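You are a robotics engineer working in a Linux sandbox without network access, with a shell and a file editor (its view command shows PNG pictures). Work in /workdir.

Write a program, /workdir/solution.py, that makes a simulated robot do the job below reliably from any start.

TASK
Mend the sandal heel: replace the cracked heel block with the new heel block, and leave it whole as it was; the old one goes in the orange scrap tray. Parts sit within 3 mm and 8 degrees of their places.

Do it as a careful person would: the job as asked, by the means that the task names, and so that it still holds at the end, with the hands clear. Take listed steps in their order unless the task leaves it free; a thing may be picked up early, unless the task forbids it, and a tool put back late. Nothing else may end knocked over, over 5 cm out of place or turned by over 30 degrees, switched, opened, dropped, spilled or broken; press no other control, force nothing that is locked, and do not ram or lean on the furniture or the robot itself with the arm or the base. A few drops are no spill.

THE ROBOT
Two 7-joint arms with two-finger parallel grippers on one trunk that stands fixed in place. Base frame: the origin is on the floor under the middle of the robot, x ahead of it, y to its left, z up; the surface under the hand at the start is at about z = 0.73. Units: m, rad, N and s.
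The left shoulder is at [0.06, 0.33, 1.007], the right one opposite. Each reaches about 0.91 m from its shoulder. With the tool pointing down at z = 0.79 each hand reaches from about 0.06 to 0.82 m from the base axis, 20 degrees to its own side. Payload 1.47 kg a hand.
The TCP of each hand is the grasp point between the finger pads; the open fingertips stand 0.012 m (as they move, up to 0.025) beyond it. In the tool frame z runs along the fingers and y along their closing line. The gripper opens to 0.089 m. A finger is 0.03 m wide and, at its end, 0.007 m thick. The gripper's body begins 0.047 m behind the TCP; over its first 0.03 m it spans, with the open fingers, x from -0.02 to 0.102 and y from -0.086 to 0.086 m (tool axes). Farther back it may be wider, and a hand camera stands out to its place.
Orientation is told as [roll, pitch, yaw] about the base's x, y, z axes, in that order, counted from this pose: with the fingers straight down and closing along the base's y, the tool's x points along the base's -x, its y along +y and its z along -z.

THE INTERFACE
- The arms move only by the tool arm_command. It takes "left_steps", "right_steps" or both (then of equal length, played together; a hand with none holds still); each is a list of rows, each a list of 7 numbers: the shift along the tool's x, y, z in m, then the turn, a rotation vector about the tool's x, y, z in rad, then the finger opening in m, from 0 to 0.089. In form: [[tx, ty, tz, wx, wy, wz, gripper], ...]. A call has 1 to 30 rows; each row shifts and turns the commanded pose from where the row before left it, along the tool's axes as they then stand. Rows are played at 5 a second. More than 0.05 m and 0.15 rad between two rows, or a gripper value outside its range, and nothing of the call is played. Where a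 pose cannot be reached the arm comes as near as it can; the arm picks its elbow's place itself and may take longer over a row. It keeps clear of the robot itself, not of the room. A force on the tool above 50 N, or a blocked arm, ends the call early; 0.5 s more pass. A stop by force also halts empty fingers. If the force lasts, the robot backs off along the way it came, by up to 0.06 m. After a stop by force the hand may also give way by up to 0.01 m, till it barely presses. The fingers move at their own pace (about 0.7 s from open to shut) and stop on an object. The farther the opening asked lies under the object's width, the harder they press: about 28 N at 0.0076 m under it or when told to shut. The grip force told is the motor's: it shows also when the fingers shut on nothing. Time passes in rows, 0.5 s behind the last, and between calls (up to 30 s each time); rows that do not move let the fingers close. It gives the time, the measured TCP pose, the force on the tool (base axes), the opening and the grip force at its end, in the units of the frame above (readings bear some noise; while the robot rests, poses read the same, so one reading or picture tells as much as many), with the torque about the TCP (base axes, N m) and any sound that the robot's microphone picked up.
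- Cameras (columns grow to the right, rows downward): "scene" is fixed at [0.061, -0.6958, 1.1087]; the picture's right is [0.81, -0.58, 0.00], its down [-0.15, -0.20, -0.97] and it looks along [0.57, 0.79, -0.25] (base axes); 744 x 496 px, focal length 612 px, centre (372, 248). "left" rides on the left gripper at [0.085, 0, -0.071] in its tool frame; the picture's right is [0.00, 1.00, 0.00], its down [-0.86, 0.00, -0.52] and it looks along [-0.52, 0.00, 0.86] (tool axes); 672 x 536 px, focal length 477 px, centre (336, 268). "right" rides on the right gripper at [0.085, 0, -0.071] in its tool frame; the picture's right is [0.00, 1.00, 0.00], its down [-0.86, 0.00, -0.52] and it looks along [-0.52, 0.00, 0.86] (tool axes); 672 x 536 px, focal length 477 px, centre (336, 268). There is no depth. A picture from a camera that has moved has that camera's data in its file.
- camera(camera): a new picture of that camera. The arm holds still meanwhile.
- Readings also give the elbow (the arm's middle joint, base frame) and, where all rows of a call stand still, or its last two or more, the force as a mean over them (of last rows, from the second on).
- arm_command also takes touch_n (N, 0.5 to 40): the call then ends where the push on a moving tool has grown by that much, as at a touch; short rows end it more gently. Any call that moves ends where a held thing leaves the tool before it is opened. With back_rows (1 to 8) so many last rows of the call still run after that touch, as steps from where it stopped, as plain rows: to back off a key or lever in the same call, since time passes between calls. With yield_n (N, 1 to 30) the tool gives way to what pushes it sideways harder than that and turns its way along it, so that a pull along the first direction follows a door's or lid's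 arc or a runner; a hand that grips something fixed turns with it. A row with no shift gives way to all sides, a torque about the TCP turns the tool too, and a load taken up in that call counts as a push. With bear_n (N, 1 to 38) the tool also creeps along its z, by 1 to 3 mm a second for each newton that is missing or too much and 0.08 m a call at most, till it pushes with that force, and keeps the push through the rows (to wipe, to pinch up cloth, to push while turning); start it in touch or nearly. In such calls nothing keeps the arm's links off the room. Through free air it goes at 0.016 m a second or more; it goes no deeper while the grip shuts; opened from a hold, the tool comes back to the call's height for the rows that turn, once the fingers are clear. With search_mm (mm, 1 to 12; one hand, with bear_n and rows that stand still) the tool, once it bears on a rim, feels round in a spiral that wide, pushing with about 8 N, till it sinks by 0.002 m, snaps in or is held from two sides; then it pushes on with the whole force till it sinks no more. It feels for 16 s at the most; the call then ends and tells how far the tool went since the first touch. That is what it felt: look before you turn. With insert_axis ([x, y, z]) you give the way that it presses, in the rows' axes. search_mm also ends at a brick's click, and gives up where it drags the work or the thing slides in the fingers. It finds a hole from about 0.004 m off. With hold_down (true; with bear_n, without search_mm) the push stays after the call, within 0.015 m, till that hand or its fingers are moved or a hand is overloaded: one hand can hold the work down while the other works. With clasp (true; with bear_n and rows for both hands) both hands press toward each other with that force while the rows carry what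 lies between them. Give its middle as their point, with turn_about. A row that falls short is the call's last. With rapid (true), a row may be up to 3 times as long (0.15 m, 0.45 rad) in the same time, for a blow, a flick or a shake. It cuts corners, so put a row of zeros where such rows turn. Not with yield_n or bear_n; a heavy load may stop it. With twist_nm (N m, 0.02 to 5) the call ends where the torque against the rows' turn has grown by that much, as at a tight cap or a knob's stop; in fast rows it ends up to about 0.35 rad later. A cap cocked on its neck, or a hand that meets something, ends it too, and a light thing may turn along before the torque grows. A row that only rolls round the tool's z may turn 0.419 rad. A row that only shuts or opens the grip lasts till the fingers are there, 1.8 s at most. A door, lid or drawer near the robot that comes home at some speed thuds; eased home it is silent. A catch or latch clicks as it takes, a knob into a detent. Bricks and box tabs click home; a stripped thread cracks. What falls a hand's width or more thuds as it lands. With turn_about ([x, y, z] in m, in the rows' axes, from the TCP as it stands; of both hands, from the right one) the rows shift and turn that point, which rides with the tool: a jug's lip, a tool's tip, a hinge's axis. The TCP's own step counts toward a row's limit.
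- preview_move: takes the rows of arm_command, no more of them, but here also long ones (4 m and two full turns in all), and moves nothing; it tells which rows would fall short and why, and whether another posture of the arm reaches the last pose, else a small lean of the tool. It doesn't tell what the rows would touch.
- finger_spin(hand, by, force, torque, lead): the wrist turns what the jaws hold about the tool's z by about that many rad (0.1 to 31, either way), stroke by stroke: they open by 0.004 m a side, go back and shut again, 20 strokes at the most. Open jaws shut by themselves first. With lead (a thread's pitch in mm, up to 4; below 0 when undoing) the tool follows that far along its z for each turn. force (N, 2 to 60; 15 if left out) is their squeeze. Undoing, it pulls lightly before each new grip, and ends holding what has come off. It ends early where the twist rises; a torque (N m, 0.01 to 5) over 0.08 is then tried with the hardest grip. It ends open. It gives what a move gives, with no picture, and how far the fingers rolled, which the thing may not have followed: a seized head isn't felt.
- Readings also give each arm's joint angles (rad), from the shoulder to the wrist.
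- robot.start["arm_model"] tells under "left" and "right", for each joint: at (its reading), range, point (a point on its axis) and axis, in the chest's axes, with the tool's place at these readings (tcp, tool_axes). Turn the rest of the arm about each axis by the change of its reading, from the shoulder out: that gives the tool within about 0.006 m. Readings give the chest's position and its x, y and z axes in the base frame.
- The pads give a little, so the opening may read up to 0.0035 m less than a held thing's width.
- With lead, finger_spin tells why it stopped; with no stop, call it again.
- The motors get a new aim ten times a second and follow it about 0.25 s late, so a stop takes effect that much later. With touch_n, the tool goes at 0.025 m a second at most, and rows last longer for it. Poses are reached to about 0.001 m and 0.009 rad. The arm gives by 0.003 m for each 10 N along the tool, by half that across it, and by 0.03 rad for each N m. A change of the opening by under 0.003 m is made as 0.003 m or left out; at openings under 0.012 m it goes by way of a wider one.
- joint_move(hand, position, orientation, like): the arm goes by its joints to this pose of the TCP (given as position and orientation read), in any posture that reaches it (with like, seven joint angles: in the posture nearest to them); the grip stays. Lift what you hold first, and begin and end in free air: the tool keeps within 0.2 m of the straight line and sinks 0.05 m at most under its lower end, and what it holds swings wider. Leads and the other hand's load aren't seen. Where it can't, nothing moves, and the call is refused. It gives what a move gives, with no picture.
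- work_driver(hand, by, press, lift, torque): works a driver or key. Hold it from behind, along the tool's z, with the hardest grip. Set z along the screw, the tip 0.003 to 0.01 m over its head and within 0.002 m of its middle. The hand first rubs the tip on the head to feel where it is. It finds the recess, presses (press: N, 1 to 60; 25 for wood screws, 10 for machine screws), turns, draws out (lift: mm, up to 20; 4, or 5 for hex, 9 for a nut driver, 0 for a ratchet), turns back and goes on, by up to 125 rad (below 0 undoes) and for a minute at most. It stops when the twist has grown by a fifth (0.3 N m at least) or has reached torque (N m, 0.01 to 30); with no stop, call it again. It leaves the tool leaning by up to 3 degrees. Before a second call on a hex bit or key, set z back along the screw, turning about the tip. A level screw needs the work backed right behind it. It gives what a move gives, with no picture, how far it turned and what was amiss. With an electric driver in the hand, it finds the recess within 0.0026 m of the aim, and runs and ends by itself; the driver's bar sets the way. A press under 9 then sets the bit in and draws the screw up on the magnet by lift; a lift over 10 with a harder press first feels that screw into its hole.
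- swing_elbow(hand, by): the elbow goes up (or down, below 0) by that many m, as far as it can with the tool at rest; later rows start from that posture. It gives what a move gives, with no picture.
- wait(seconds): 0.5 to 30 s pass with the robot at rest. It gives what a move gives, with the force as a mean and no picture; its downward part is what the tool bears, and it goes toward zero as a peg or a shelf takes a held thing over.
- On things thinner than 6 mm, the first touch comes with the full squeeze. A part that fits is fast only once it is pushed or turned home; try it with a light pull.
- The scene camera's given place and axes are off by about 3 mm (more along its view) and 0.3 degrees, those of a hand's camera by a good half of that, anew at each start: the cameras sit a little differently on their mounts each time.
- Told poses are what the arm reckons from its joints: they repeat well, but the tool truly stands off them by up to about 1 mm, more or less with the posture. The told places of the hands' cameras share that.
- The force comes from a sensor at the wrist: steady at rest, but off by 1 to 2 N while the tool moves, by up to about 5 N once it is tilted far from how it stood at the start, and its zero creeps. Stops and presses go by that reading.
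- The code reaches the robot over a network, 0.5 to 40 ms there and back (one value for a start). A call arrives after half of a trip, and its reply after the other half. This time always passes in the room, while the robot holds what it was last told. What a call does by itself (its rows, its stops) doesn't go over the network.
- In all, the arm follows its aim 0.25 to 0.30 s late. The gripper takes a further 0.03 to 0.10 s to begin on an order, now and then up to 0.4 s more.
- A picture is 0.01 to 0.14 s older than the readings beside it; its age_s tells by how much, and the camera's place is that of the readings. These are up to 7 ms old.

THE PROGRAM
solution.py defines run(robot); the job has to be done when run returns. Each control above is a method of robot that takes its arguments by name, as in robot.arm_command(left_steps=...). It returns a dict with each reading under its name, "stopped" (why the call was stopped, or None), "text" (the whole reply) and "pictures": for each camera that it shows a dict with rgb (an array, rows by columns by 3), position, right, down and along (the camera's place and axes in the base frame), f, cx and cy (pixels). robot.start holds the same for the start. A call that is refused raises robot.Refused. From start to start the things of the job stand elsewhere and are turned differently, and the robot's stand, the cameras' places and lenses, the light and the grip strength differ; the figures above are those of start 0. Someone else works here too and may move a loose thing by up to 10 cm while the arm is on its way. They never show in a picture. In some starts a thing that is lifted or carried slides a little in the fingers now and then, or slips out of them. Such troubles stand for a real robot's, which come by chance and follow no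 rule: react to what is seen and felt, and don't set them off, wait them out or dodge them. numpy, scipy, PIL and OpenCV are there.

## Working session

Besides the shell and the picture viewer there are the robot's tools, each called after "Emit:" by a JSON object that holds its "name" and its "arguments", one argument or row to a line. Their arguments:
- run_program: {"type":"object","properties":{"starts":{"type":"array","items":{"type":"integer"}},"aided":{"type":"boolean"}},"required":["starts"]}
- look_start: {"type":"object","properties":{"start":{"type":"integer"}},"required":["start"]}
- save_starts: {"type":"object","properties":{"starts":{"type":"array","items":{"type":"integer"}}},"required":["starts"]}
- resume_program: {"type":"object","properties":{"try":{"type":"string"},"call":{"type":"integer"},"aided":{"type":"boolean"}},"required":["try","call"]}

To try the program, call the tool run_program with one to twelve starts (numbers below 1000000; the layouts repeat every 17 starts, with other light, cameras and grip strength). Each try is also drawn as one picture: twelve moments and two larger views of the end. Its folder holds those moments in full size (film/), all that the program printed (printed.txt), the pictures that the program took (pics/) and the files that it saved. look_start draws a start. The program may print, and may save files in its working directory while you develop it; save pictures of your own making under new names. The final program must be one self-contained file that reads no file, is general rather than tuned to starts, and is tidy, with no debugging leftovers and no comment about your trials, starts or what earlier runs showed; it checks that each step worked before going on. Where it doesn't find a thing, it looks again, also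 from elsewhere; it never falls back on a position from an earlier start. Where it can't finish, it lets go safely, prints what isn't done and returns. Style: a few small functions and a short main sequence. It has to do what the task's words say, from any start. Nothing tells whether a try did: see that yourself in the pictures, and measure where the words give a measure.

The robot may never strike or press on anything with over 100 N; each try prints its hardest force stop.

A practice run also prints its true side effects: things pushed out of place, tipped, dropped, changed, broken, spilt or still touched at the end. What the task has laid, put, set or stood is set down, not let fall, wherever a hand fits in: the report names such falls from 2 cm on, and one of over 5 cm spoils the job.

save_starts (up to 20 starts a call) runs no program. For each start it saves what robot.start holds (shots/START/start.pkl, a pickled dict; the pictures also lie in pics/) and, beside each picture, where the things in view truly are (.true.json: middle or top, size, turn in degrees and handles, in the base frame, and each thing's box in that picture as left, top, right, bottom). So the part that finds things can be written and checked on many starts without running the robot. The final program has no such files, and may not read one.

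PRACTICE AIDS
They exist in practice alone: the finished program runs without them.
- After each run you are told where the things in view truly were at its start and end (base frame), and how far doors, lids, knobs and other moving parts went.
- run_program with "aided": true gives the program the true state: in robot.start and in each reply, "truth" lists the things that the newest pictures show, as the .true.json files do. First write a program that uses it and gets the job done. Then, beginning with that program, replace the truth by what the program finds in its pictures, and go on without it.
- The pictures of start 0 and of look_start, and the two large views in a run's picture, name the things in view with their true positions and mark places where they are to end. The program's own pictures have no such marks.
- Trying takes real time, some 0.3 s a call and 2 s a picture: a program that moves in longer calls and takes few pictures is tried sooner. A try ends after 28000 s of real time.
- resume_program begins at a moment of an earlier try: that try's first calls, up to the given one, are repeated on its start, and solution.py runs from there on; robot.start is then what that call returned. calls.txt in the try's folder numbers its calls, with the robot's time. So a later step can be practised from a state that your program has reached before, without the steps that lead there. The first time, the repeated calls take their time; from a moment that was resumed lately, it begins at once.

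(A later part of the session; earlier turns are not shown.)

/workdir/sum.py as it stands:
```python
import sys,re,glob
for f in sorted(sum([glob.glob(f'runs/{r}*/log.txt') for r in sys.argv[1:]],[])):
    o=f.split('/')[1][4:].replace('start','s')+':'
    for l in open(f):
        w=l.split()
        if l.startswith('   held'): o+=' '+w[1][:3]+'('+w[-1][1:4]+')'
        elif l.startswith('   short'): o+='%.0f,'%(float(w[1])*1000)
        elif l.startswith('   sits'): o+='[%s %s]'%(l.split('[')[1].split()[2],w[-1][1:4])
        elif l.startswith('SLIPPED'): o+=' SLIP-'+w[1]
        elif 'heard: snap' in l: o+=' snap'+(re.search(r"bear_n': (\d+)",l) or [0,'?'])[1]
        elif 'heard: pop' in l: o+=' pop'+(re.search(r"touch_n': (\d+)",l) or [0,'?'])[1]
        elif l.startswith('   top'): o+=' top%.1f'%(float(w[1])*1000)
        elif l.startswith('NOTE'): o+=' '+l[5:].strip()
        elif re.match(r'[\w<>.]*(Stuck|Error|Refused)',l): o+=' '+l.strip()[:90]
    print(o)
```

Emit:
{"name": "run_program", "arguments": {
  "starts": [5,14],
  "aided": true
}}

```text
start 5: the program ran to its end; ended at 411 s after 304 calls; force stops 0; side effects: none; picture: runs/018_start5/film.png
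truly, at the start (base frame, m): new heel block middle [0.712, 0.158, 0.743], turned 101.0 degrees; heel trim middle [0.61, 0.133, 0.848], turned -90.0 degrees; heel lift middle [0.61, 0.133, 0.856], turned -90.0 degrees; heel tip middle [0.61, 0.133, 0.865], turned -90.0 degrees; cracked heel block middle [0.61, 0.132, 0.831], turned -90.0 degrees; orange scrap tray top [0.57, -0.195, 0.734], turned -90.0 degrees; lasted sandal middle [0.61, 0.042, 0.804], turned -90.0 degrees; letter i slug middle [0.53, 0.355, 0.742], turned -90.0 degrees; figure seven slug middle [0.53, 0.405, 0.742], turned -90.0 degrees; letter l slug middle [0.59, 0.355, 0.742], turned -90.0 degrees; scrap tray middle [0.57, -0.195, 0.745], turned -90.0 degrees; letter r slug middle [0.59, 0.405, 0.742], turned -90.0 degrees
truly, at the end (base frame, m): new heel block middle [0.61, 0.133, 0.831], turned -90.0 degrees; heel trim middle [0.61, 0.133, 0.848], turned -90.0 degrees; heel lift middle [0.61, 0.133, 0.856], turned -90.0 degrees; heel tip middle [0.61, 0.133, 0.865], turned -89.0 degrees; cracked heel block middle [0.568, -0.193, 0.747], turned 0.0 degrees; figure seven slug middle [0.53, 0.405, 0.742], turned -90.0 degrees; letter i slug middle [0.53, 0.355, 0.742], turned -90.0 degrees; keeper plate middle [0.525, 0.547, 0.734], turned -90.0 degrees; letter r slug middle [0.59, 0.405, 0.742], turned -90.0 degrees; letter l slug middle [0.59, 0.355, 0.742], turned -90.0 degrees; thumb nut middle [0.655, 0.41, 0.738], turned -180.0 degrees; type holder middle [0.671, 0.547, 0.753], turned -90.0 degrees; thumb nut middle [0.655, 0.35, 0.738], turned -180.0 degrees; scrap tray middle [0.57, -0.195, 0.745], turned -90.0 degrees

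start 14: the program ran to its end; ended at 415 s after 291 calls; force stops 0; side effects: none; picture: runs/018_start14/film.png
truly, at the start (base frame, m): new heel block middle [0.497, 0.208, 0.743], turned -99.0 degrees; heel trim middle [0.61, 0.233, 0.848], turned -90.0 degrees; heel lift middle [0.61, 0.233, 0.856], turned -90.0 degrees; heel tip middle [0.61, 0.233, 0.865], turned -90.0 degrees; cracked heel block middle [0.61, 0.232, 0.831], turned -90.0 degrees; orange scrap tray top [0.57, -0.095, 0.734], turned -90.0 degrees; letter i slug middle [0.53, 0.455, 0.742], turned -90.0 degrees; letter l slug middle [0.59, 0.455, 0.742], turned -90.0 degrees; lasted sandal middle [0.61, 0.142, 0.804], turned -90.0 degrees; figure seven slug middle [0.53, 0.505, 0.742], turned -90.0 degrees; letter r slug middle [0.59, 0.505, 0.742], turned -90.0 degrees; thumb nut middle [0.655, 0.45, 0.738], turned -180.0 degrees; thumb nut middle [0.655, 0.51, 0.738], turned -180.0 degrees; scrap tray middle [0.57, -0.095, 0.745], turned -90.0 degrees; heeling cradle middle [0.61, 0.145, 0.777], turned -90.0 degrees; keeper plate middle [0.525, 0.647, 0.734], turned -90.0 degrees
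truly, at the end (base frame, m): new heel block middle [0.61, 0.233, 0.831], turned -90.0 degrees; heel trim middle [0.61, 0.233, 0.848], turned -90.0 degrees; heel lift middle [0.61, 0.233, 0.856], turned -90.0 degrees; heel tip middle [0.61, 0.233, 0.865], turned -87.0 degrees; cracked heel block middle [0.57, -0.097, 0.747], turned 0.0 degrees; letter i slug middle [0.53, 0.455, 0.742], turned -90.0 degrees; figure seven slug middle [0.53, 0.505, 0.742], turned -90.0 degrees; letter l slug middle [0.59, 0.455, 0.742], turned -90.0 degrees; letter r slug middle [0.59, 0.505, 0.742], turned -90.0 degrees; thumb nut middle [0.655, 0.45, 0.738], turned -180.0 degrees; keeper plate middle [0.525, 0.647, 0.734], turned -90.0 degrees; thumb nut middle [0.655, 0.51, 0.738], turned -180.0 degrees; lasted sandal middle [0.61, 0.143, 0.804], turned -90.0 degrees; type holder middle [0.671, 0.647, 0.753], turned -90.0 degrees; heeling cradle middle [0.61, 0.145, 0.777], turned -90.0 degrees
```

```bash
cd /workdir && python3 sum.py 018; grep -h "   grip\|sighting\|pocket\|SLIP" runs/018*/log.txt
```

```text
s14: pop15 SLIP-new new(.84)38,24,9,0,[-0.1 .90] tri(.89)12,1,[0.2 .88] lif(.78)5,0,[0.9 .88] tip(.71)2,2,[0.5 .96] snap26 top0.1
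s5: pop15 new(.83)37,21,5,-0,[-0.1 .89] SLIP-trim tri(.88)11,0,[0.4 .89] lif(.75)12,-0,[-0.0 .89] tip(.56)1,[1.8 .94] snap20 top0.0
   grip old block right [10.0 0.0 34.8 | 0.0 -0.0 0.0] 0.015
   grip new block left [-2.0 -2.1 36.7 | 90.0 -11.5 0.0] 0.0125
SLIPPED new block Slipped()
   sighting new block 1.86 [519.9 112.9 729.4 | -101.8 -0.0 0.0]
   grip new block left [-2.0 -7.7 36.5 | 90.0 -45.8 0.0] 0.015
   grip new block left [10.0 0.0 34.8 | 180.0 -0.0 0.0] 0.015
   grip trim left [10.0 0.0 24.8 | 0.0 -0.0 0.0] 0.015
   grip lift left [10.0 0.0 24.8 | 0.0 -0.0 0.0] 0.015
   grip tip left [10.0 0.0 24.8 | 0.0 -0.0 0.0] 0.015
   pocket 0.20157716419673913
   grip old block right [10.0 0.0 34.8 | 0.0 -0.0 0.0] 0.015
   grip new block left [-2.0 2.1 36.7 | -90.0 -11.5 0.0] 0.015
   grip new block left [10.0 0.0 34.8 | 180.0 -0.0 0.0] 0.015
   grip trim left [10.0 0.0 24.8 | 0.0 -0.0 0.0] 0.015
SLIPPED trim Slipped()
   sighting trim 1.86 [434.9 391.7 728.4 | -87.2 -0.0 0.0]
   grip trim left [10.0 0.0 24.8 | 0.0 -0.0 0.0] 0.015
   grip lift left [10.0 0.0 24.8 | 0.0 -0.0 0.0] 0.015
   grip tip left [10.0 0.0 24.8 | 0.0 -0.0 0.0] 0.015
   pocket 0.24719750984932798
```

```bash
cd /workdir && wc -l src/*.py shim.py && cat src/a_geom.py src/b_view.py
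```

```text
  159 src/a_geom.py
  215 src/b_view.py
  140 src/c_hand.py
  127 src/d_bench.py
  389 src/e_job.py
   32 shim.py
 1062 total
"""Replace the cracked block in a sandal's heel.

The heel is a stack of D-shaped layers on a flat spike: block, trim, lift and
a tip that snaps on. The left hand unstacks and restacks them; the right hand
holds the sandal down and serves the side of the table that the left can't reach.

Poses are 4x4 matrices. A layer's frame lies in its underside, at the middle of
its slot, with x toward its flat face. A hand's frame lies at the TCP, with x
toward the camera and z toward the wrist.
"""
import contextlib
import itertools

import cv2
import numpy as np
from numpy.linalg import inv, norm
from scipy import ndimage
from scipy.spatial.transform import Rotation

TABLE = 0.73
RADIUS, FLAT, SLOT = 0.026, 0.022, (0.0063, 0.0037)
THICK = {"tip": 0.008, "lift": 0.008, "trim": 0.008, "old block": 0.026, "new block": 0.026}
LEVEL = {"tip": 0.0423, "lift": 0.034, "trim": 0.026, "old block": 0.0, "new block": 0.0}
SEAT_HEIGHT, SPIKE_HEIGHT, HEEL_HEIGHT = 0.088, 0.0475, 0.0513
TRAY_HALF, TRAY_RIM, TRAY_FLOOR = 0.06, 0.03, 0.004


# ---------------------------------------------------------------- geometry

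def pose(x=0.0, y=0.0, z=0.0, yaw=0.0, pitch=0.0, roll=0.0):
    """One pose, or a stack of them if the arguments are arrays."""
    values = np.stack(np.broadcast_arrays(x, y, z, yaw, pitch, roll), -1).astype(float)
    flat = values.reshape(-1, 6)
    result = np.tile(np.eye(4), (len(flat), 1, 1))
    result[:, :3, :3] = Rotation.from_euler("ZYX", flat[:, 3:]).as_matrix()
    result[:, :3, 3] = flat[:, :3]
    return result if values.ndim > 1 else result[0]


def numbers(frame):
    """x, y, z, yaw, pitch and roll of a pose."""
    r = frame[:3, :3]
    return np.r_[frame[:3, 3], np.arctan2(r[1, 0], r[0, 0]),
                 -np.arcsin(np.clip(r[2, 0], -1, 1)), np.arctan2(r[2, 1], r[2, 2])]


def pose_grid(**ranges):
    return pose(**dict(zip(ranges, np.meshgrid(*ranges.values(), indexing="ij"))))


def span(half, step):
    return np.arange(-round(half / step), round(half / step) + 1) * step


def wrap(angle):
    return (angle + np.pi) % (2 * np.pi) - np.pi


def at_height(frame, z):
    return pose(z=z - frame[2, 3]) @ frame


def flipped(kind):
    return pose(z=THICK[kind], roll=np.pi)


def apart(a, b):
    return norm(a[:2, 3] - b[:2, 3])


def rotate(frames, vectors):
    return vectors @ np.swapaxes(frames[..., :3, :3], -1, -2)


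def place(frames, points):
    return rotate(frames, points) + frames[..., None, :3, 3]


# ------------------------------------------------------------- edge models
# A model has one row per edge point: the point, the edge's direction, and the
# normal of the face that must look at the camera for the edge to show.

def segment(start, end, count, facing=(0, 0, 1)):
    start, end = np.array(start, float), np.array(end, float)
    along = (end - start) / norm(end - start)
    return np.array([[start + (end - start) * (i + 0.5) / count, along, facing] for i in range(count)])


def arc(z, first, last, count):
    radius = RADIUS - 0.00015               # the round side is faceted
    return np.array([[(radius * np.cos(a), radius * np.sin(a), z), (-np.sin(a), np.cos(a), 0), (0, 0, 1)]
                     for a in np.linspace(first, last, 2 * count + 1)[1::2]])


def rectangle(x, y, z, count, corner=0.0):
    sides = [((x, corner - y), (x, y - corner)), ((x - corner, y), (corner - x, y)),
             ((-x, y - corner), (-x, corner - y)), ((corner - x, -y), (x - corner, -y))]
    return np.vstack([segment((*a, z), (*b, z), count) for a, b in sides])


def outline(z):
    x, y = FLAT - 0.003, RADIUS - 0.003
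    return np.vstack([arc(z, np.pi / 2, 3 * np.pi / 2, 24),
                      segment((0, -RADIUS, z), (x, -RADIUS, z), 7),
                      segment((FLAT, -y, z), (FLAT, y, z), 15),
                      segment((x, RADIUS, z), (0, RADIUS, z), 7)])


def on_wall(model):
    """The same ring of edges, showing only where the wall faces the camera."""
    model[:, 2] = np.cross(model[:, 1], (0, 0, 1))
    return model


def moved(model, frame):
    return rotate(frame, model) + [frame[:3, 3], (0, 0, 0), (0, 0, 0)]


def silhouette(kind):
    """Only the edges where a layer ends against what is behind it."""
    return np.vstack([on_wall(outline(THICK[kind])) * [[1], [1], [-1]], on_wall(outline(0))])


def fallen_model(kind):
    """A layer's edges, whichever way up it lies. The black tip shows none but its silhouette."""
    corner = (FLAT, RADIUS, 0), (FLAT, RADIUS, THICK[kind]), 1 + int(THICK[kind] / 0.008)
    half = np.vstack([outline(THICK[kind]), on_wall(outline(THICK[kind]))[::2], rectangle(*SLOT, THICK[kind], 1),
                      segment(*corner, (1, 0, 0)), segment(*corner, (0, 1, 0))])
    return silhouette(kind) if kind == "tip" else np.vstack([half, moved(half, flipped(kind))])


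def layer_model(kind):
    edges = [outline(THICK[kind]), on_wall(outline(0))]
    if kind != "tip":
        edges.append(rectangle(*SLOT, THICK[kind], 3, 0.001))
    return np.vstack(edges)


def spike_model(level):
    """The spike as far as it stands out over a stack of that height."""
    x, y, shoulder = 0.006, 0.0035, SPIKE_HEIGHT - 0.002
    count = 2 + int((shoulder - level) / 0.008)
    shank = [segment((a * x, b * y, level), (a * x, b * y, shoulder), count, (a, 0, 0))
             for a in (-1, 1) for b in (-1, 1)]
    sides = [segment((-x, b * y, shoulder), (x, b * y, shoulder), 3) for b in (-1, 1)]
    return np.vstack([rectangle(x - 0.001, y - 0.001, SPIKE_HEIGHT, 4, 0.0005), *shank, *sides,
                      on_wall(rectangle(x, y, shoulder, 3, 0.001)), on_wall(rectangle(x, y, level, 3, 0.001))])


def heel_model(stack):
    """The edges of a heel with these layers on it, the lowest first."""
    if not stack:
        return spike_model(0)
    top = LEVEL[stack[-1]] + THICK[stack[-1]]
    edges = [outline(top)] + [on_wall(outline(LEVEL[kind])) for kind in stack]
    return np.vstack(edges if "tip" in stack else edges + [spike_model(top)] * 3)


MODEL = {kind: layer_model(kind) for kind in THICK}


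# ------------------------------------------------------------------ seeing

CELL = 0.0025
GRID = np.dstack(np.meshgrid(np.arange(0.2, 1.0, CELL), np.arange(-0.55, 0.65, CELL), TABLE, indexing="ij"))

# Logarithms of red, green and blue, relative to the table's.
TINT = {"tip": (-0.95, -1.04, -0.92), "lift": (0.26, 0.19, 0.28), "trim": (-0.05, -0.32, -0.91),
        "block": (-0.1, -0.36, -0.52), "table": (-0.1, -0.1, -0.1), "sole": (-0.62, -0.74, -0.665),
        "cradle": (-0.9, -0.89, -0.67), "tray": (0.1, -0.5, -1.1)}


def has_colour(kind, tints):
    off = tints[..., None, :] - np.array(list(TINT.values()))
    return np.argmin(off.var(-1) + 0.005 * off.mean(-1) ** 2, -1) == list(TINT).index(kind.split()[-1])


class View:
    """One picture, with the means to lay models over it."""

    def __init__(self, picture, table_colour, eye_shift=(0, 0, 0)):
        self.table_colour = table_colour
        self.eye = np.array(picture["position"]) + eye_shift
        self.axes = np.array([picture[name] for name in ("right", "down", "along")])
        self.focal = picture["f"]
        self.centre = np.array([picture["cx"], picture["cy"]]) - 0.5
        self.rgb = cv2.GaussianBlur(np.asarray(picture["rgb"], np.float32), (0, 0), 0.8)
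        tone = np.log(cv2.GaussianBlur(self.rgb, (0, 0), 0.8) + 25)
        down, right = np.gradient(tone, axis=(0, 1))
        doubled = np.dstack([(right ** 2 - down ** 2).mean(2), (2 * right * down).mean(2)])
        self.edges = doubled / ((right ** 2 + down ** 2).mean(2)[..., None] + 0.015 ** 2)

    def pixels(self, points):
        local = (points - self.eye) @ self.axes.T
        return local[..., :2] / np.maximum(local[..., 2:], 1e-3) * self.focal + self.centre

    @staticmethod
    def sample(image, pixels, outside=np.nan):
        where = [pixels[..., 1], pixels[..., 0]]
        return np.stack([ndimage.map_coordinates(image[..., i], where, order=1, cval=outside)
                         for i in range(image.shape[2])], -1)

    def tint(self, points=None):
        """The colour at these points, or all over the picture."""
        rgb = cv2.GaussianBlur(self.rgb, (0, 0), 1.5) if points is None else self.sample(self.rgb, self.pixels(points), 0)
        return np.log((rgb + 10) / (self.table_colour + 10))

    def draw(self, model, frames):
        """Pixels of a model's edges, their normals in the picture, and which of them show."""
        points = place(frames, model[:, 0])
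        pixels = self.pixels(points)
        along = self.pixels(points + 1e-4 * rotate(frames, model[:, 1])) - pixels
        across = along[..., ::-1] * (1, -1) / (norm(along, axis=-1, keepdims=True) + 1e-12)
        rays = self.eye - points
        shows = (rays * rotate(frames, model[:, 2])).sum(-1) > 0.12 * norm(rays, axis=-1)
        return pixels, across, shows

    def match(self, model, frames):
        """How well the model's edges lie on the picture's, 1 at best."""
        pixels, across, shows = self.draw(model, frames)
        u, v = across[..., 0], across[..., 1]
        edges = self.sample(self.edges, pixels, 0.0)
        agreement = edges[..., 0] * (u * u - v * v) + edges[..., 1] * 2 * u * v
        return (agreement * shows).sum(-1) / np.maximum(shows.sum(-1), 0.3 * len(model))

    def best(self, model, frames):
        return frames[np.argmax(self.match(model, frames))]

    def edge_offsets(self, pixels, across, reach):
        """Distance along each normal to the edge nearby, and how distinct that is."""
        steps = span(reach + 1, 0.5)
        profile = self.sample(self.rgb, pixels[:, None] + steps[:, None] * across[:, None])
        slope = norm(profile[:, 2:] - profile[:, :-2], axis=-1) / (profile.mean((1, 2))[:, None] + 25)
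        slope, steps = np.nan_to_num(slope), steps[2:-2]
        before, here, after = slope[:, :-2], slope[:, 1:-1], slope[:, 2:]
        distinct = here / (here + 0.04) * ((here > before) & (here >= after))
        pick = np.arange(len(pixels)), np.argmax(distinct * np.exp(-0.5 * (steps / reach) ** 2), 1)
        bend = np.minimum((before - 2 * here + after)[pick], -1e-9)
        return steps[pick[1]] + np.clip(0.25 * (before - after)[pick] / bend, -0.25, 0.25), distinct[pick]

    def misfit(self, model, frame, nudges, reach):
        """For each edge point: how far off it is, how each nudge moves it, and how much it counts."""
        pixels, across, shows = self.draw(model, frame)
        offsets, distinct = self.edge_offsets(pixels, across, reach)
        shifts = self.pixels(place(frame @ nudges, model[:, 0])) - pixels
        return offsets, (shifts * across).sum(-1).T, shows * distinct ** 2

    def fit(self, model, frame, free=("x", "y", "yaw")):
        """Move the model along its free directions until it lies on the edges."""
        units = np.array([0.0001 if name in ("x", "y", "z") else 0.004 for name in free])
        nudges = np.array([pose(**{name: unit}) for name, unit in zip(free, units)])
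        for reach in (4, 3, 3, 2, 2, 1.5):
            offsets, gains, trust = self.misfit(model, frame, nudges, reach)
            step = np.zeros(len(free))
            for _ in range(3):
                weighted = gains.T * trust / (1 + ((offsets - gains @ step) / (0.3 * reach)) ** 2)
                step = np.linalg.solve(weighted @ gains + 0.0005 * np.eye(len(free)), weighted @ offsets)
            frame = frame @ pose(**dict(zip(free, step * units)))
        return frame

    def track(self, model, guess, free=("x", "y", "z", "yaw")):
        """The model's pose, given one that is a few millimetres off."""
        shifts = pose_grid(x=span(0.008, 0.001), y=span(0.008, 0.001))
        return self.fit(model, self.best(model, guess @ shifts), free)


class Stereo(View):
    """Two pictures that are matched and fitted as one."""

    def __init__(self, views):
        self.views = views

    def match(self, model, frames):
        return np.mean([view.match(model, frames) for view in self.views], 0)

    def misfit(self, *state):
        return map(np.concatenate, zip(*[view.misfit(*state) for view in self.views]))


def shapes(view, model, z, count=12):
    """Poses of whatever has a layer's outline and stands at that height, the best match first."""
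    centres = GRID + (0, 0, z - TABLE)
    seen = np.isfinite(view.sample(view.rgb[..., :1], view.pixels(centres))[..., 0])
    roundness = np.zeros(seen.shape)
    roundness[seen] = view.match(arc(model[0, 0, 2], 0, 2 * np.pi, 24), pose(*centres[seen].T))
    peaks = (roundness == ndimage.maximum_filter(roundness, 7)) & (roundness > 0.25)
    turns = pose_grid(x=span(0.002, 0.002), y=span(0.002, 0.002), yaw=np.radians(np.arange(0, 360, 8)))
    found = [view.fit(model, view.best(model, pose(*centre) @ turns))
             for centre in centres[peaks][np.argsort(-roundness[peaks])[:count]]]
    return sorted(found, key=lambda frame: -view.match(model, frame))


def is_layer(view, kind, frame):
    """Whether the picture shows that layer's shape and colour there."""
    face = view.tint(place(frame, outline(THICK[kind])[:, 0] * (0.7, 0.7, 1)))
    return view.match(MODEL[kind], frame) > 0.6 and has_colour(kind, np.median(face, 0))


def see_block(view):
    found = shapes(view, MODEL["new block"], TABLE)
    return next((frame for frame in found if is_layer(view, "new block", frame)), None)


def see_heel(view, stack):
    model = heel_model(stack)
    found = shapes(view, model, TABLE + SEAT_HEIGHT) if stack else []
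    return next((seat for seat in found if view.match(model, seat) > 0.65
                 and is_layer(view, stack[-1], seat @ pose(z=LEVEL[stack[-1]]))), None)


def fills(view, mask, kind, frames):
    """How well a layer's silhouette fills a patch of the mask, 1 at best."""
    ring, eye, half = outline(0)[::3, 0], place(inv(frames), view.eye[None]), THICK[kind] / 2
    face = -np.sign((ring * eye).sum(-1, keepdims=True) * eye)
    rims = [ring * (1 + gap / RADIUS) + (half + face * (half + gap)) * (0, 0, 1) for gap in (-0.003, 0.003)]
    inner, outer = [view.sample(mask, view.pixels(place(frames, rim))) for rim in rims]
    return np.nan_to_num(inner - outer).mean((-1, -2))


def climb(merit, tries, random):
    """Keep the best pose of each row of tries, and shake ever fewer of them ever more gently."""
    for count, spread in zip((80, 60, 40, 25, 16, 12, 10, 8), (1, 1, 0.8, 0.6, 0.5, 0.4, 0.25, 0)):
        merits = merit(tries)
        frames = tries[np.arange(len(tries)), merits.argmax(1)][np.argsort(-merits.max(1))[:count]]
        sizes = np.outer((0.003, 0.003, 0.005, 0.5, 0.25, 0.25), spread * np.linspace(0, 1, 100) ** 0.5)
        tries = frames[:, None] @ pose(*random.normal(0, sizes))
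    return frames


def see_fallen(pair, kind, vacant):
    """The likeliest pose of a layer that may lie anyhow, behind its merit, which is about 2 at best."""
    masks = {view: cv2.GaussianBlur(1.0 * has_colour(kind, view.tint()), (0, 0), 3)[..., None] for view in pair.views}
    model, random = fallen_model(kind), np.random.default_rng(0)

    def filling(frames):
        return np.mean([fills(view, mask, kind, frames) for view, mask in masks.items()], 0)

    def merit(frames):
        level = frames[..., 2, 2] > 0.99999
        return (filling(frames) + pair.match(model[::2], frames) + 0.1 * level) * vacant(frames[..., :3, 3])

    points = (GRID[::3, ::3, None] + np.arange(0.005, 0.16, 0.012)[:, None] * (0, 0, 1)).reshape(-1, 3)
    coloured = np.min([view.sample(mask, view.pixels(points), 0.0) for view, mask in masks.items()], (0, 2))
    middles = pose(*points[np.argsort(-coloured * vacant(points))[:8000]].T)[:, None]
    tilts = [0.15, 0.4, 0.7, 1.0] + [1.3, np.pi / 2] * 2 * ("block" in kind)
    attitudes = np.vstack(pose_grid(yaw=span(3, 0.3), pitch=tilts)[:, None] @ pose(0, 0, -THICK[kind] / 2, span(3, 0.3)))
    middles = middles[np.argsort(-filling(middles @ random.choice(attitudes, (8000, 4))).max(1))[:100]]
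    rough = climb(merit, middles @ random.choice(attitudes, (100, 200)), random)
    best = max([pair.fit(model, frame, ("x", "y", "z", "yaw", "pitch", "roll")) for frame in rough]
               + [pair.fit(model, pose(*numbers(frame)[:4]), ("x", "y", "z", "yaw")) for frame in rough], key=merit)
    return merit(best), best


def shows_pocket(view, tip):
    """Whether the tip's underside, with the pocket for the spike, faces the camera."""
    pocket = rectangle(*SLOT, THICK["tip"], 5, 0.001)
    log('   pocket', view.match(pocket, view.track(pocket, tip, ("x", "y"))))
    return view.match(pocket, view.track(pocket, tip, ("x", "y"))) > 0.55


def see_tray(view):
    red, green, _ = np.moveaxis(view.tint(GRID + (0, 0, TRAY_RIM)), -1, 0)
    patches, count = ndimage.label(ndimage.binary_opening((red - green > 0.42) & (red > -0.6)))
    for patch in range(1, count + 1):
        centre, sides, angle = cv2.minAreaRect(GRID[patches == patch][:, :2].astype(np.float32))
        if np.abs(np.array(sides) - 2 * TRAY_HALF).max() < 0.012:
            return pose(*centre, TABLE + TRAY_FLOOR, np.radians(angle))
    return None


def see_bare_table(view):
    red, green, blue = np.moveaxis(view.tint(GRID), -1, 0)
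    bare = (np.abs(2 * green - red - blue) < 0.09) & (np.abs(red - blue) < 0.12) & (np.abs(green + 0.24) < 0.36)
    return ndimage.binary_opening(ndimage.median_filter(bare, 5), iterations=3)
```

```bash
cd /workdir && cat src/c_hand.py src/d_bench.py
```

```text
# ------------------------------------------------------------------- hands

SQUEEZE, OPEN, WIDE = 0.039, 0.066, 0.089
PAD_DEPTH, SHUT_DEPTH = 0.0228, 0.0246      # fingertips under the TCP: on a layer, and shut
TRAVEL = TABLE + 0.20
MOST_BEARING = 38                           # what the arm can press with by itself
TOOL_AXES = np.array([1, -1, -1])


class Stuck(Exception):
    """The job can't go on."""


class Blocked(Stuck):
    """A hand didn't get where it was sent."""


class Slipped(Exception):
    """A layer is not in the fingers that should hold it."""


class Hand:
    def __init__(self, robot, side):
        self.robot, self.side = robot, side
        start = robot.start
        self.shoulder = np.add(start["chest position"], start["arm_model"][side]["point"][0])
        self.outward = np.sign(self.shoulder[1])
        self.rest = pose(0.40, 0.42 * self.outward, TABLE + 0.27, -self.outward * np.pi / 2)
        self.eye_shift = np.zeros(3)
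        self.table_colour = np.median(start["pictures"][side]["rgb"][:180].reshape(-1, 3), 0)
        self.opening = WIDE
        self.held = None                    # the held layer's pose in the hand's frame
        self.heard = ""
        self.read(start)
        self.aim = self.pose

    def read(self, reply):
        self.stopped = reply["stopped"]
        self.heard += reply["text"].partition("heard:")[2].partition("\n")[0]
        self.pose = pose(*reply[self.side + "_position"], *reply[self.side + "_orientation"][::-1]) @ pose(yaw=np.pi)
        self.force = np.array(reply[self.side + "_contact_force"])
        self.width = reply[self.side + "_grip_width"]
        self.last_joint = self.outward * reply[self.side + "_joint angles"][-1]

    def look(self):
        picture = self.robot.camera(camera=self.side)["pictures"][self.side]
        return View(picture, self.table_colour, rotate(self.pose, self.eye_shift))

    def bearing(self, frame):
        return np.arctan2(frame[1, 3] - self.shoulder[1], frame[0, 3] - self.shoulder[0])

    def twist(self, frame):
        """The last joint's angle, roughly: zero with the camera away from the shoulder."""
        return wrap(numbers(frame)[3] - self.bearing(frame))

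    def within_reach(self, frame):
        """The pose, drawn back toward the shoulder as far as the wrist needs."""
        wrist = frame[:3, 3] + 0.247 * frame[:3, 2] - self.shoulder
        limit = 0.076 + np.sqrt(0.64 ** 2 - wrist[2] ** 2)
        return pose(*(wrist[:2] * min(0, limit / norm(wrist[:2]) - 1))) @ frame

    def can_reach(self, frame):
        above = pose(z=0.05) @ frame
        return (abs(self.twist(frame)) < 2.55 and norm(frame[:2, 3] - self.shoulder[:2]) > 0.25
                and self.outward * frame[1, 3] > -0.06 and apart(above, self.within_reach(above)) < 0.001)

    def play(self, steps, **options):
        rows = [[*(step[:3, 3] * TOOL_AXES), *(Rotation.from_matrix(step[:3, :3]).as_rotvec() * TOOL_AXES),
                 self.opening] for step in steps]
        self.read(self.robot.arm_command(**{self.side + "_steps": np.array(rows).tolist()}, **options))

    def move(self, goal, step=0.03, touch=None):
        """Go straight to a pose. With touch, stop at that force and tell whether it was met."""
        ends = np.array([numbers(self.aim), numbers(goal)])
        ends[:, 3] = [self.bearing(frame) + self.twist(frame) for frame in (self.aim, goal)]
        if self.last_joint * self.twist(self.aim) < -6:
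            ends[0, 3] += 2 * np.pi * np.sign(self.last_joint)
        change = ends[1] - ends[0]
        frames = pose(*np.linspace(*ends, 2 + int(max(norm(change[:3]) / step, np.abs(change[3:]).sum() / 0.14))).T)
        steps = inv(frames[:-1]) @ frames[1:]
        for first in range(0, len(steps), 30):
            self.play(steps[first:first + 30], **({"touch_n": touch} if touch else {}))
            if self.stopped:
                break
        miss = numbers(inv(goal) @ self.pose)
        arrived = not self.stopped and norm(miss[:3]) < 0.008 and norm(miss[3:]) < 0.05
        self.aim = goal.copy()
        if not arrived:
            self.aim[:3, 3] = self.pose[:3, 3]
            if norm(miss[3:]) > 0.02:
                self.aim = self.pose
        self.check_hold()
        if not arrived and not (touch and self.stopped):
            raise Blocked(f"the {self.side} hand can't get where it has to go")
        return not arrived

    def check_hold(self):
        if self.held is not None and (self.width < SQUEEZE + 0.004 or "left the tool" in str(self.stopped)):
            self.held = None
            raise Slipped

    def settle(self, goal):
        """Go to a pose, then take out what the arm's friction left over."""
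        self.move(goal, 0.01)
        for _ in range(3):
            miss = goal[:3, 3] - self.pose[:3, 3]
            if np.abs(miss).max() > 0.0006:
                self.move(pose(*(0.6 * miss)) @ self.aim)

    def shift(self, z, step=0.03, touch=None):
        return self.move(pose(z=z) @ self.aim, step, touch)

    def travel(self, goal):
        """Go up, across and down to a pose. The elbow is put up, so that each pose has one posture."""
        if self.aim[2, 3] < TRAVEL - 0.005:
            self.move(self.within_reach(at_height(self.aim, TRAVEL)))
        self.move(self.within_reach(at_height(goal, max(TRAVEL, goal[2, 3]))), 0.04)
        self.read(self.robot.swing_elbow(hand=self.side, by=0.3))
        if goal[2, 3] < TRAVEL:
            self.move(self.within_reach(goal))

    def grip(self, opening):
        self.opening, self.held = opening, None
        self.play([pose()])

    def press(self, force, slide=(0, 0, 0), **options):
        """Come straight down on what is under the fingers and bear on it, sliding that far meanwhile."""
        down, slide = rotate(inv(self.pose), np.array([(0, 0, -1.0), slide]))
        self.play([pose(*slide / 8)] * 8, bear_n=force, insert_axis=(down * TOOL_AXES).tolist(), **options)
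        self.aim = self.pose
        self.check_hold()

    def ease_off(self):
        self.press(1)

    def retire(self):
        if apart(self.aim, self.rest) > 0.02:
            self.travel(self.rest)


# --------------------------------------------------------------- the bench

QUARTERS = np.array([0, 0.5, -0.5, 1]) * np.pi
ASIDE = pose(-0.08, -0.16)                  # where the layers wait, in the seat's frame
RELAY = pose(0.45, 0.0, TABLE)              # where both hands reach


def slab(x_from, x_to, half_y, z, gap=0.0):
    xs, ys = np.linspace(x_from, x_to, 2 + int((x_to - x_from) / 0.008)), np.linspace(gap, half_y, 9)
    return np.array([(x, side * y, z) for x in xs for y in ys for side in (-1, 1)])


# The underside of an open hand: fingers, knuckles, palm, camera, back and wrist.
HULL = np.vstack([slab(-0.015, 0.015, 0.046, -0.02, 0.028), slab(-0.016, 0.016, 0.053, 0.0, 0.028),
                  slab(-0.016, 0.016, 0.06, 0.025), slab(-0.01, 0.01, 0.071, 0.043), slab(-0.01, 0.01, 0.08, 0.058),
                  slab(-0.022, 0.038, 0.055, 0.045), slab(0.04, 0.11, 0.022, 0.06), slab(0.1, 0.115, 0.022, 0.1),
                  slab(-0.056, -0.02, 0.02, 0.08), slab(-0.06, 0.06, 0.06, 0.13), slab(-0.12, 0.12, 0.1, 0.2)])

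# Boxes round the cradle, the sandal and the spike, in the seat's frame: x from, x to, half width, height.
SANDAL = [(-0.04, 0.212, 0.05, 0.012), (-0.037, 0.0, 0.022, 0.088), (-0.025, 0.03, 0.035, 0.088),
          *[(x, x + 0.005, 0.04, 0.079 + 0.42 * x) for x in np.arange(0.028, 0.08, 0.004)],
          *[(x, 0.21, 0.047, 0.079 + 0.42 * x) for x in np.arange(0.08, 0.142, 0.004)],
          (-0.006, 0.006, 0.004, 0.137)]


def footprint(frame, x_from, x_to, half_y):
    x, y = [row[0] * GRID[:, :1, 0] + row[1] * GRID[:1, :, 1] + row[3] for row in inv(pose(*numbers(frame)[:4]))[:2]]
    return (x > x_from) & (x < x_to) & (np.abs(y) < half_y)


def around(frame, radius):
    return norm(GRID[..., :2] - frame[:2, 3], axis=-1) < radius


def grip_pose(kind, turn=0.0, pitch=0.0):
    """The hand's pose in the frame of a layer that it grips."""
    sine, lean = np.sin(turn), 0.012 * np.sin(pitch)
    corner = 0.002 + (FLAT - 0.002) * abs(sine) + (RADIUS - 0.002) * abs(np.cos(turn))
    return (pose(0.01 * (abs(sine) < 0.1), 0, max(0.002, THICK[kind] - 0.014), turn)
            @ pose(-lean, np.sign(sine) * (RADIUS - corner) / 2, abs(lean), pitch=pitch) @ pose(z=PAD_DEPTH))


class Bench:
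    """What is known of the things on the table, and the hands that work there."""

    def __init__(self, robot):
        self.left, self.right = self.hands = Hand(robot, "left"), Hand(robot, "right")
        self.first_views = [View(robot.start["pictures"][hand.side], hand.table_colour) for hand in self.hands]
        self.bare = np.any([see_bare_table(view) for view in self.first_views], 0)
        self.stack = ["old block", "trim", "lift", "tip"]
        self.loose = {}
        self.failed = []                    # hand poses at which a grip came to nothing
        self.seat = self.tray = self.heel_top = None
        self.busy = self.left

    def go(self, hand, goal):
        """Take one hand to a pose, with the other out of its way."""
        (self.right if hand is self.left else self.left).retire()
        self.busy = hand
        hand.travel(goal)

    def look(self, hand, goal):
        self.go(hand, goal)
        view = hand.look()
        self.bare |= see_bare_table(view)
        return view

    def tour(self, near):
        """Pairs of views from above a place, then from all over the table, the nearest first."""
        stations = pose_grid(x=(0.38, 0.5, 0.62, 0.74), y=(-0.25, -0.05, 0.15, 0.35))
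        for at in [near] + sorted(stations, key=lambda at: apart(at, near)):
            hand = self.left if at[1, 3] > -0.06 else self.right
            camera = pose(at[0, 3] + 0.04, at[1, 3], TABLE + 0.35, hand.bearing(at), -0.3)
            yield Stereo([self.look(hand, camera @ pose(-0.085, y, -0.071)) for y in (-0.04, 0.04)])

    def search(self, name, detect, views, near):
        """Find a thing in these views, or else on a tour."""
        for view in itertools.chain(views, (view for pair in self.tour(near) for view in pair.views)):
            found = detect(view)
            if found is not None:
                return found
        raise Stuck(f"the {name} is nowhere to be seen")

    def layers(self, but):
        placed = {kind: self.seat @ pose(z=LEVEL[kind]) for kind in self.stack} | self.loose
        return [(kind, frame) for kind, frame in placed.items() if kind != but]

    def find_fallen(self, kind, near):
        """Search for a layer that may lie anyhow. The longer that takes, the poorer a view of it will do."""
        def vacant(points):
            return np.all([norm(points - frame[:3, 3], axis=-1) > (0.04 if THICK[other] + THICK[kind] > 0.04 else 0.005)
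                           for other, frame in self.layers(kind)], 0)

        sightings = []
        for pair in self.tour(near):
            sightings.append(see_fallen(pair, kind, vacant))
            log('   sighting', kind, round(sightings[-1][0], 2), fmt(sightings[-1][1]))
            merit, layer = max(sightings, key=lambda sighting: sighting[0])
            if merit > max(1.2, 1.6 - 0.08 * len(sightings)):
                if layer[2, 2] > 0.99 and layer[2, 3] < TABLE + 0.005:
                    return at_height(pose(*numbers(layer)[:4]), TABLE)
                return layer if layer[:3, 2] @ (-0.2, 0.1, 1) > 0 else layer @ flipped(kind)
        raise Stuck(f"the {kind} is nowhere to be seen")

    def relief(self, but):
        """An upper bound on the height of everything on the table but one layer."""
        known = self.bare | footprint(self.seat, -0.06, 0.23, 0.07) | around(self.tray, 0.1)
        for frame in self.loose.values():
            known |= around(frame, 0.047)
        heights = np.where(known, 0, np.minimum(0.03 + 1.6 * CELL * ndimage.distance_transform_edt(~known), 0.27))
        boxes = [(self.seat, *box) for box in SANDAL] + [(self.tray, -TRAY_HALF, TRAY_HALF, TRAY_HALF, TRAY_FLOOR)]
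        boxes += [(side, TRAY_HALF - 0.01, TRAY_HALF, TRAY_HALF, TRAY_RIM) for side in self.tray @ pose(yaw=QUARTERS)]
        boxes += [(frame, -RADIUS, FLAT, RADIUS, frame[2, 3] + THICK[kind] - TABLE) for kind, frame in self.layers(but)]
        for *box, height in boxes:
            heights = np.maximum(heights, height * footprint(*box))
        return TABLE + heights

    def clearance(self, kind, frames):
        """For each pose of a hand, how far it keeps from everything but that layer, up to 15 mm."""
        relief = self.relief(kind)
        points = place(np.array(frames), HULL)
        cells = np.round((points[..., :2] - GRID[0, 0, :2]) / CELL).astype(int).clip(0, np.array(relief.shape) - 1)
        clear = [(ndimage.maximum_filter(relief, 2 * n + 1)[cells[..., 0], cells[..., 1]] < points[..., 2]).all(-1)
                 for n in range(7)]
        return CELL * (np.sum(clear, 0) - 1)
```

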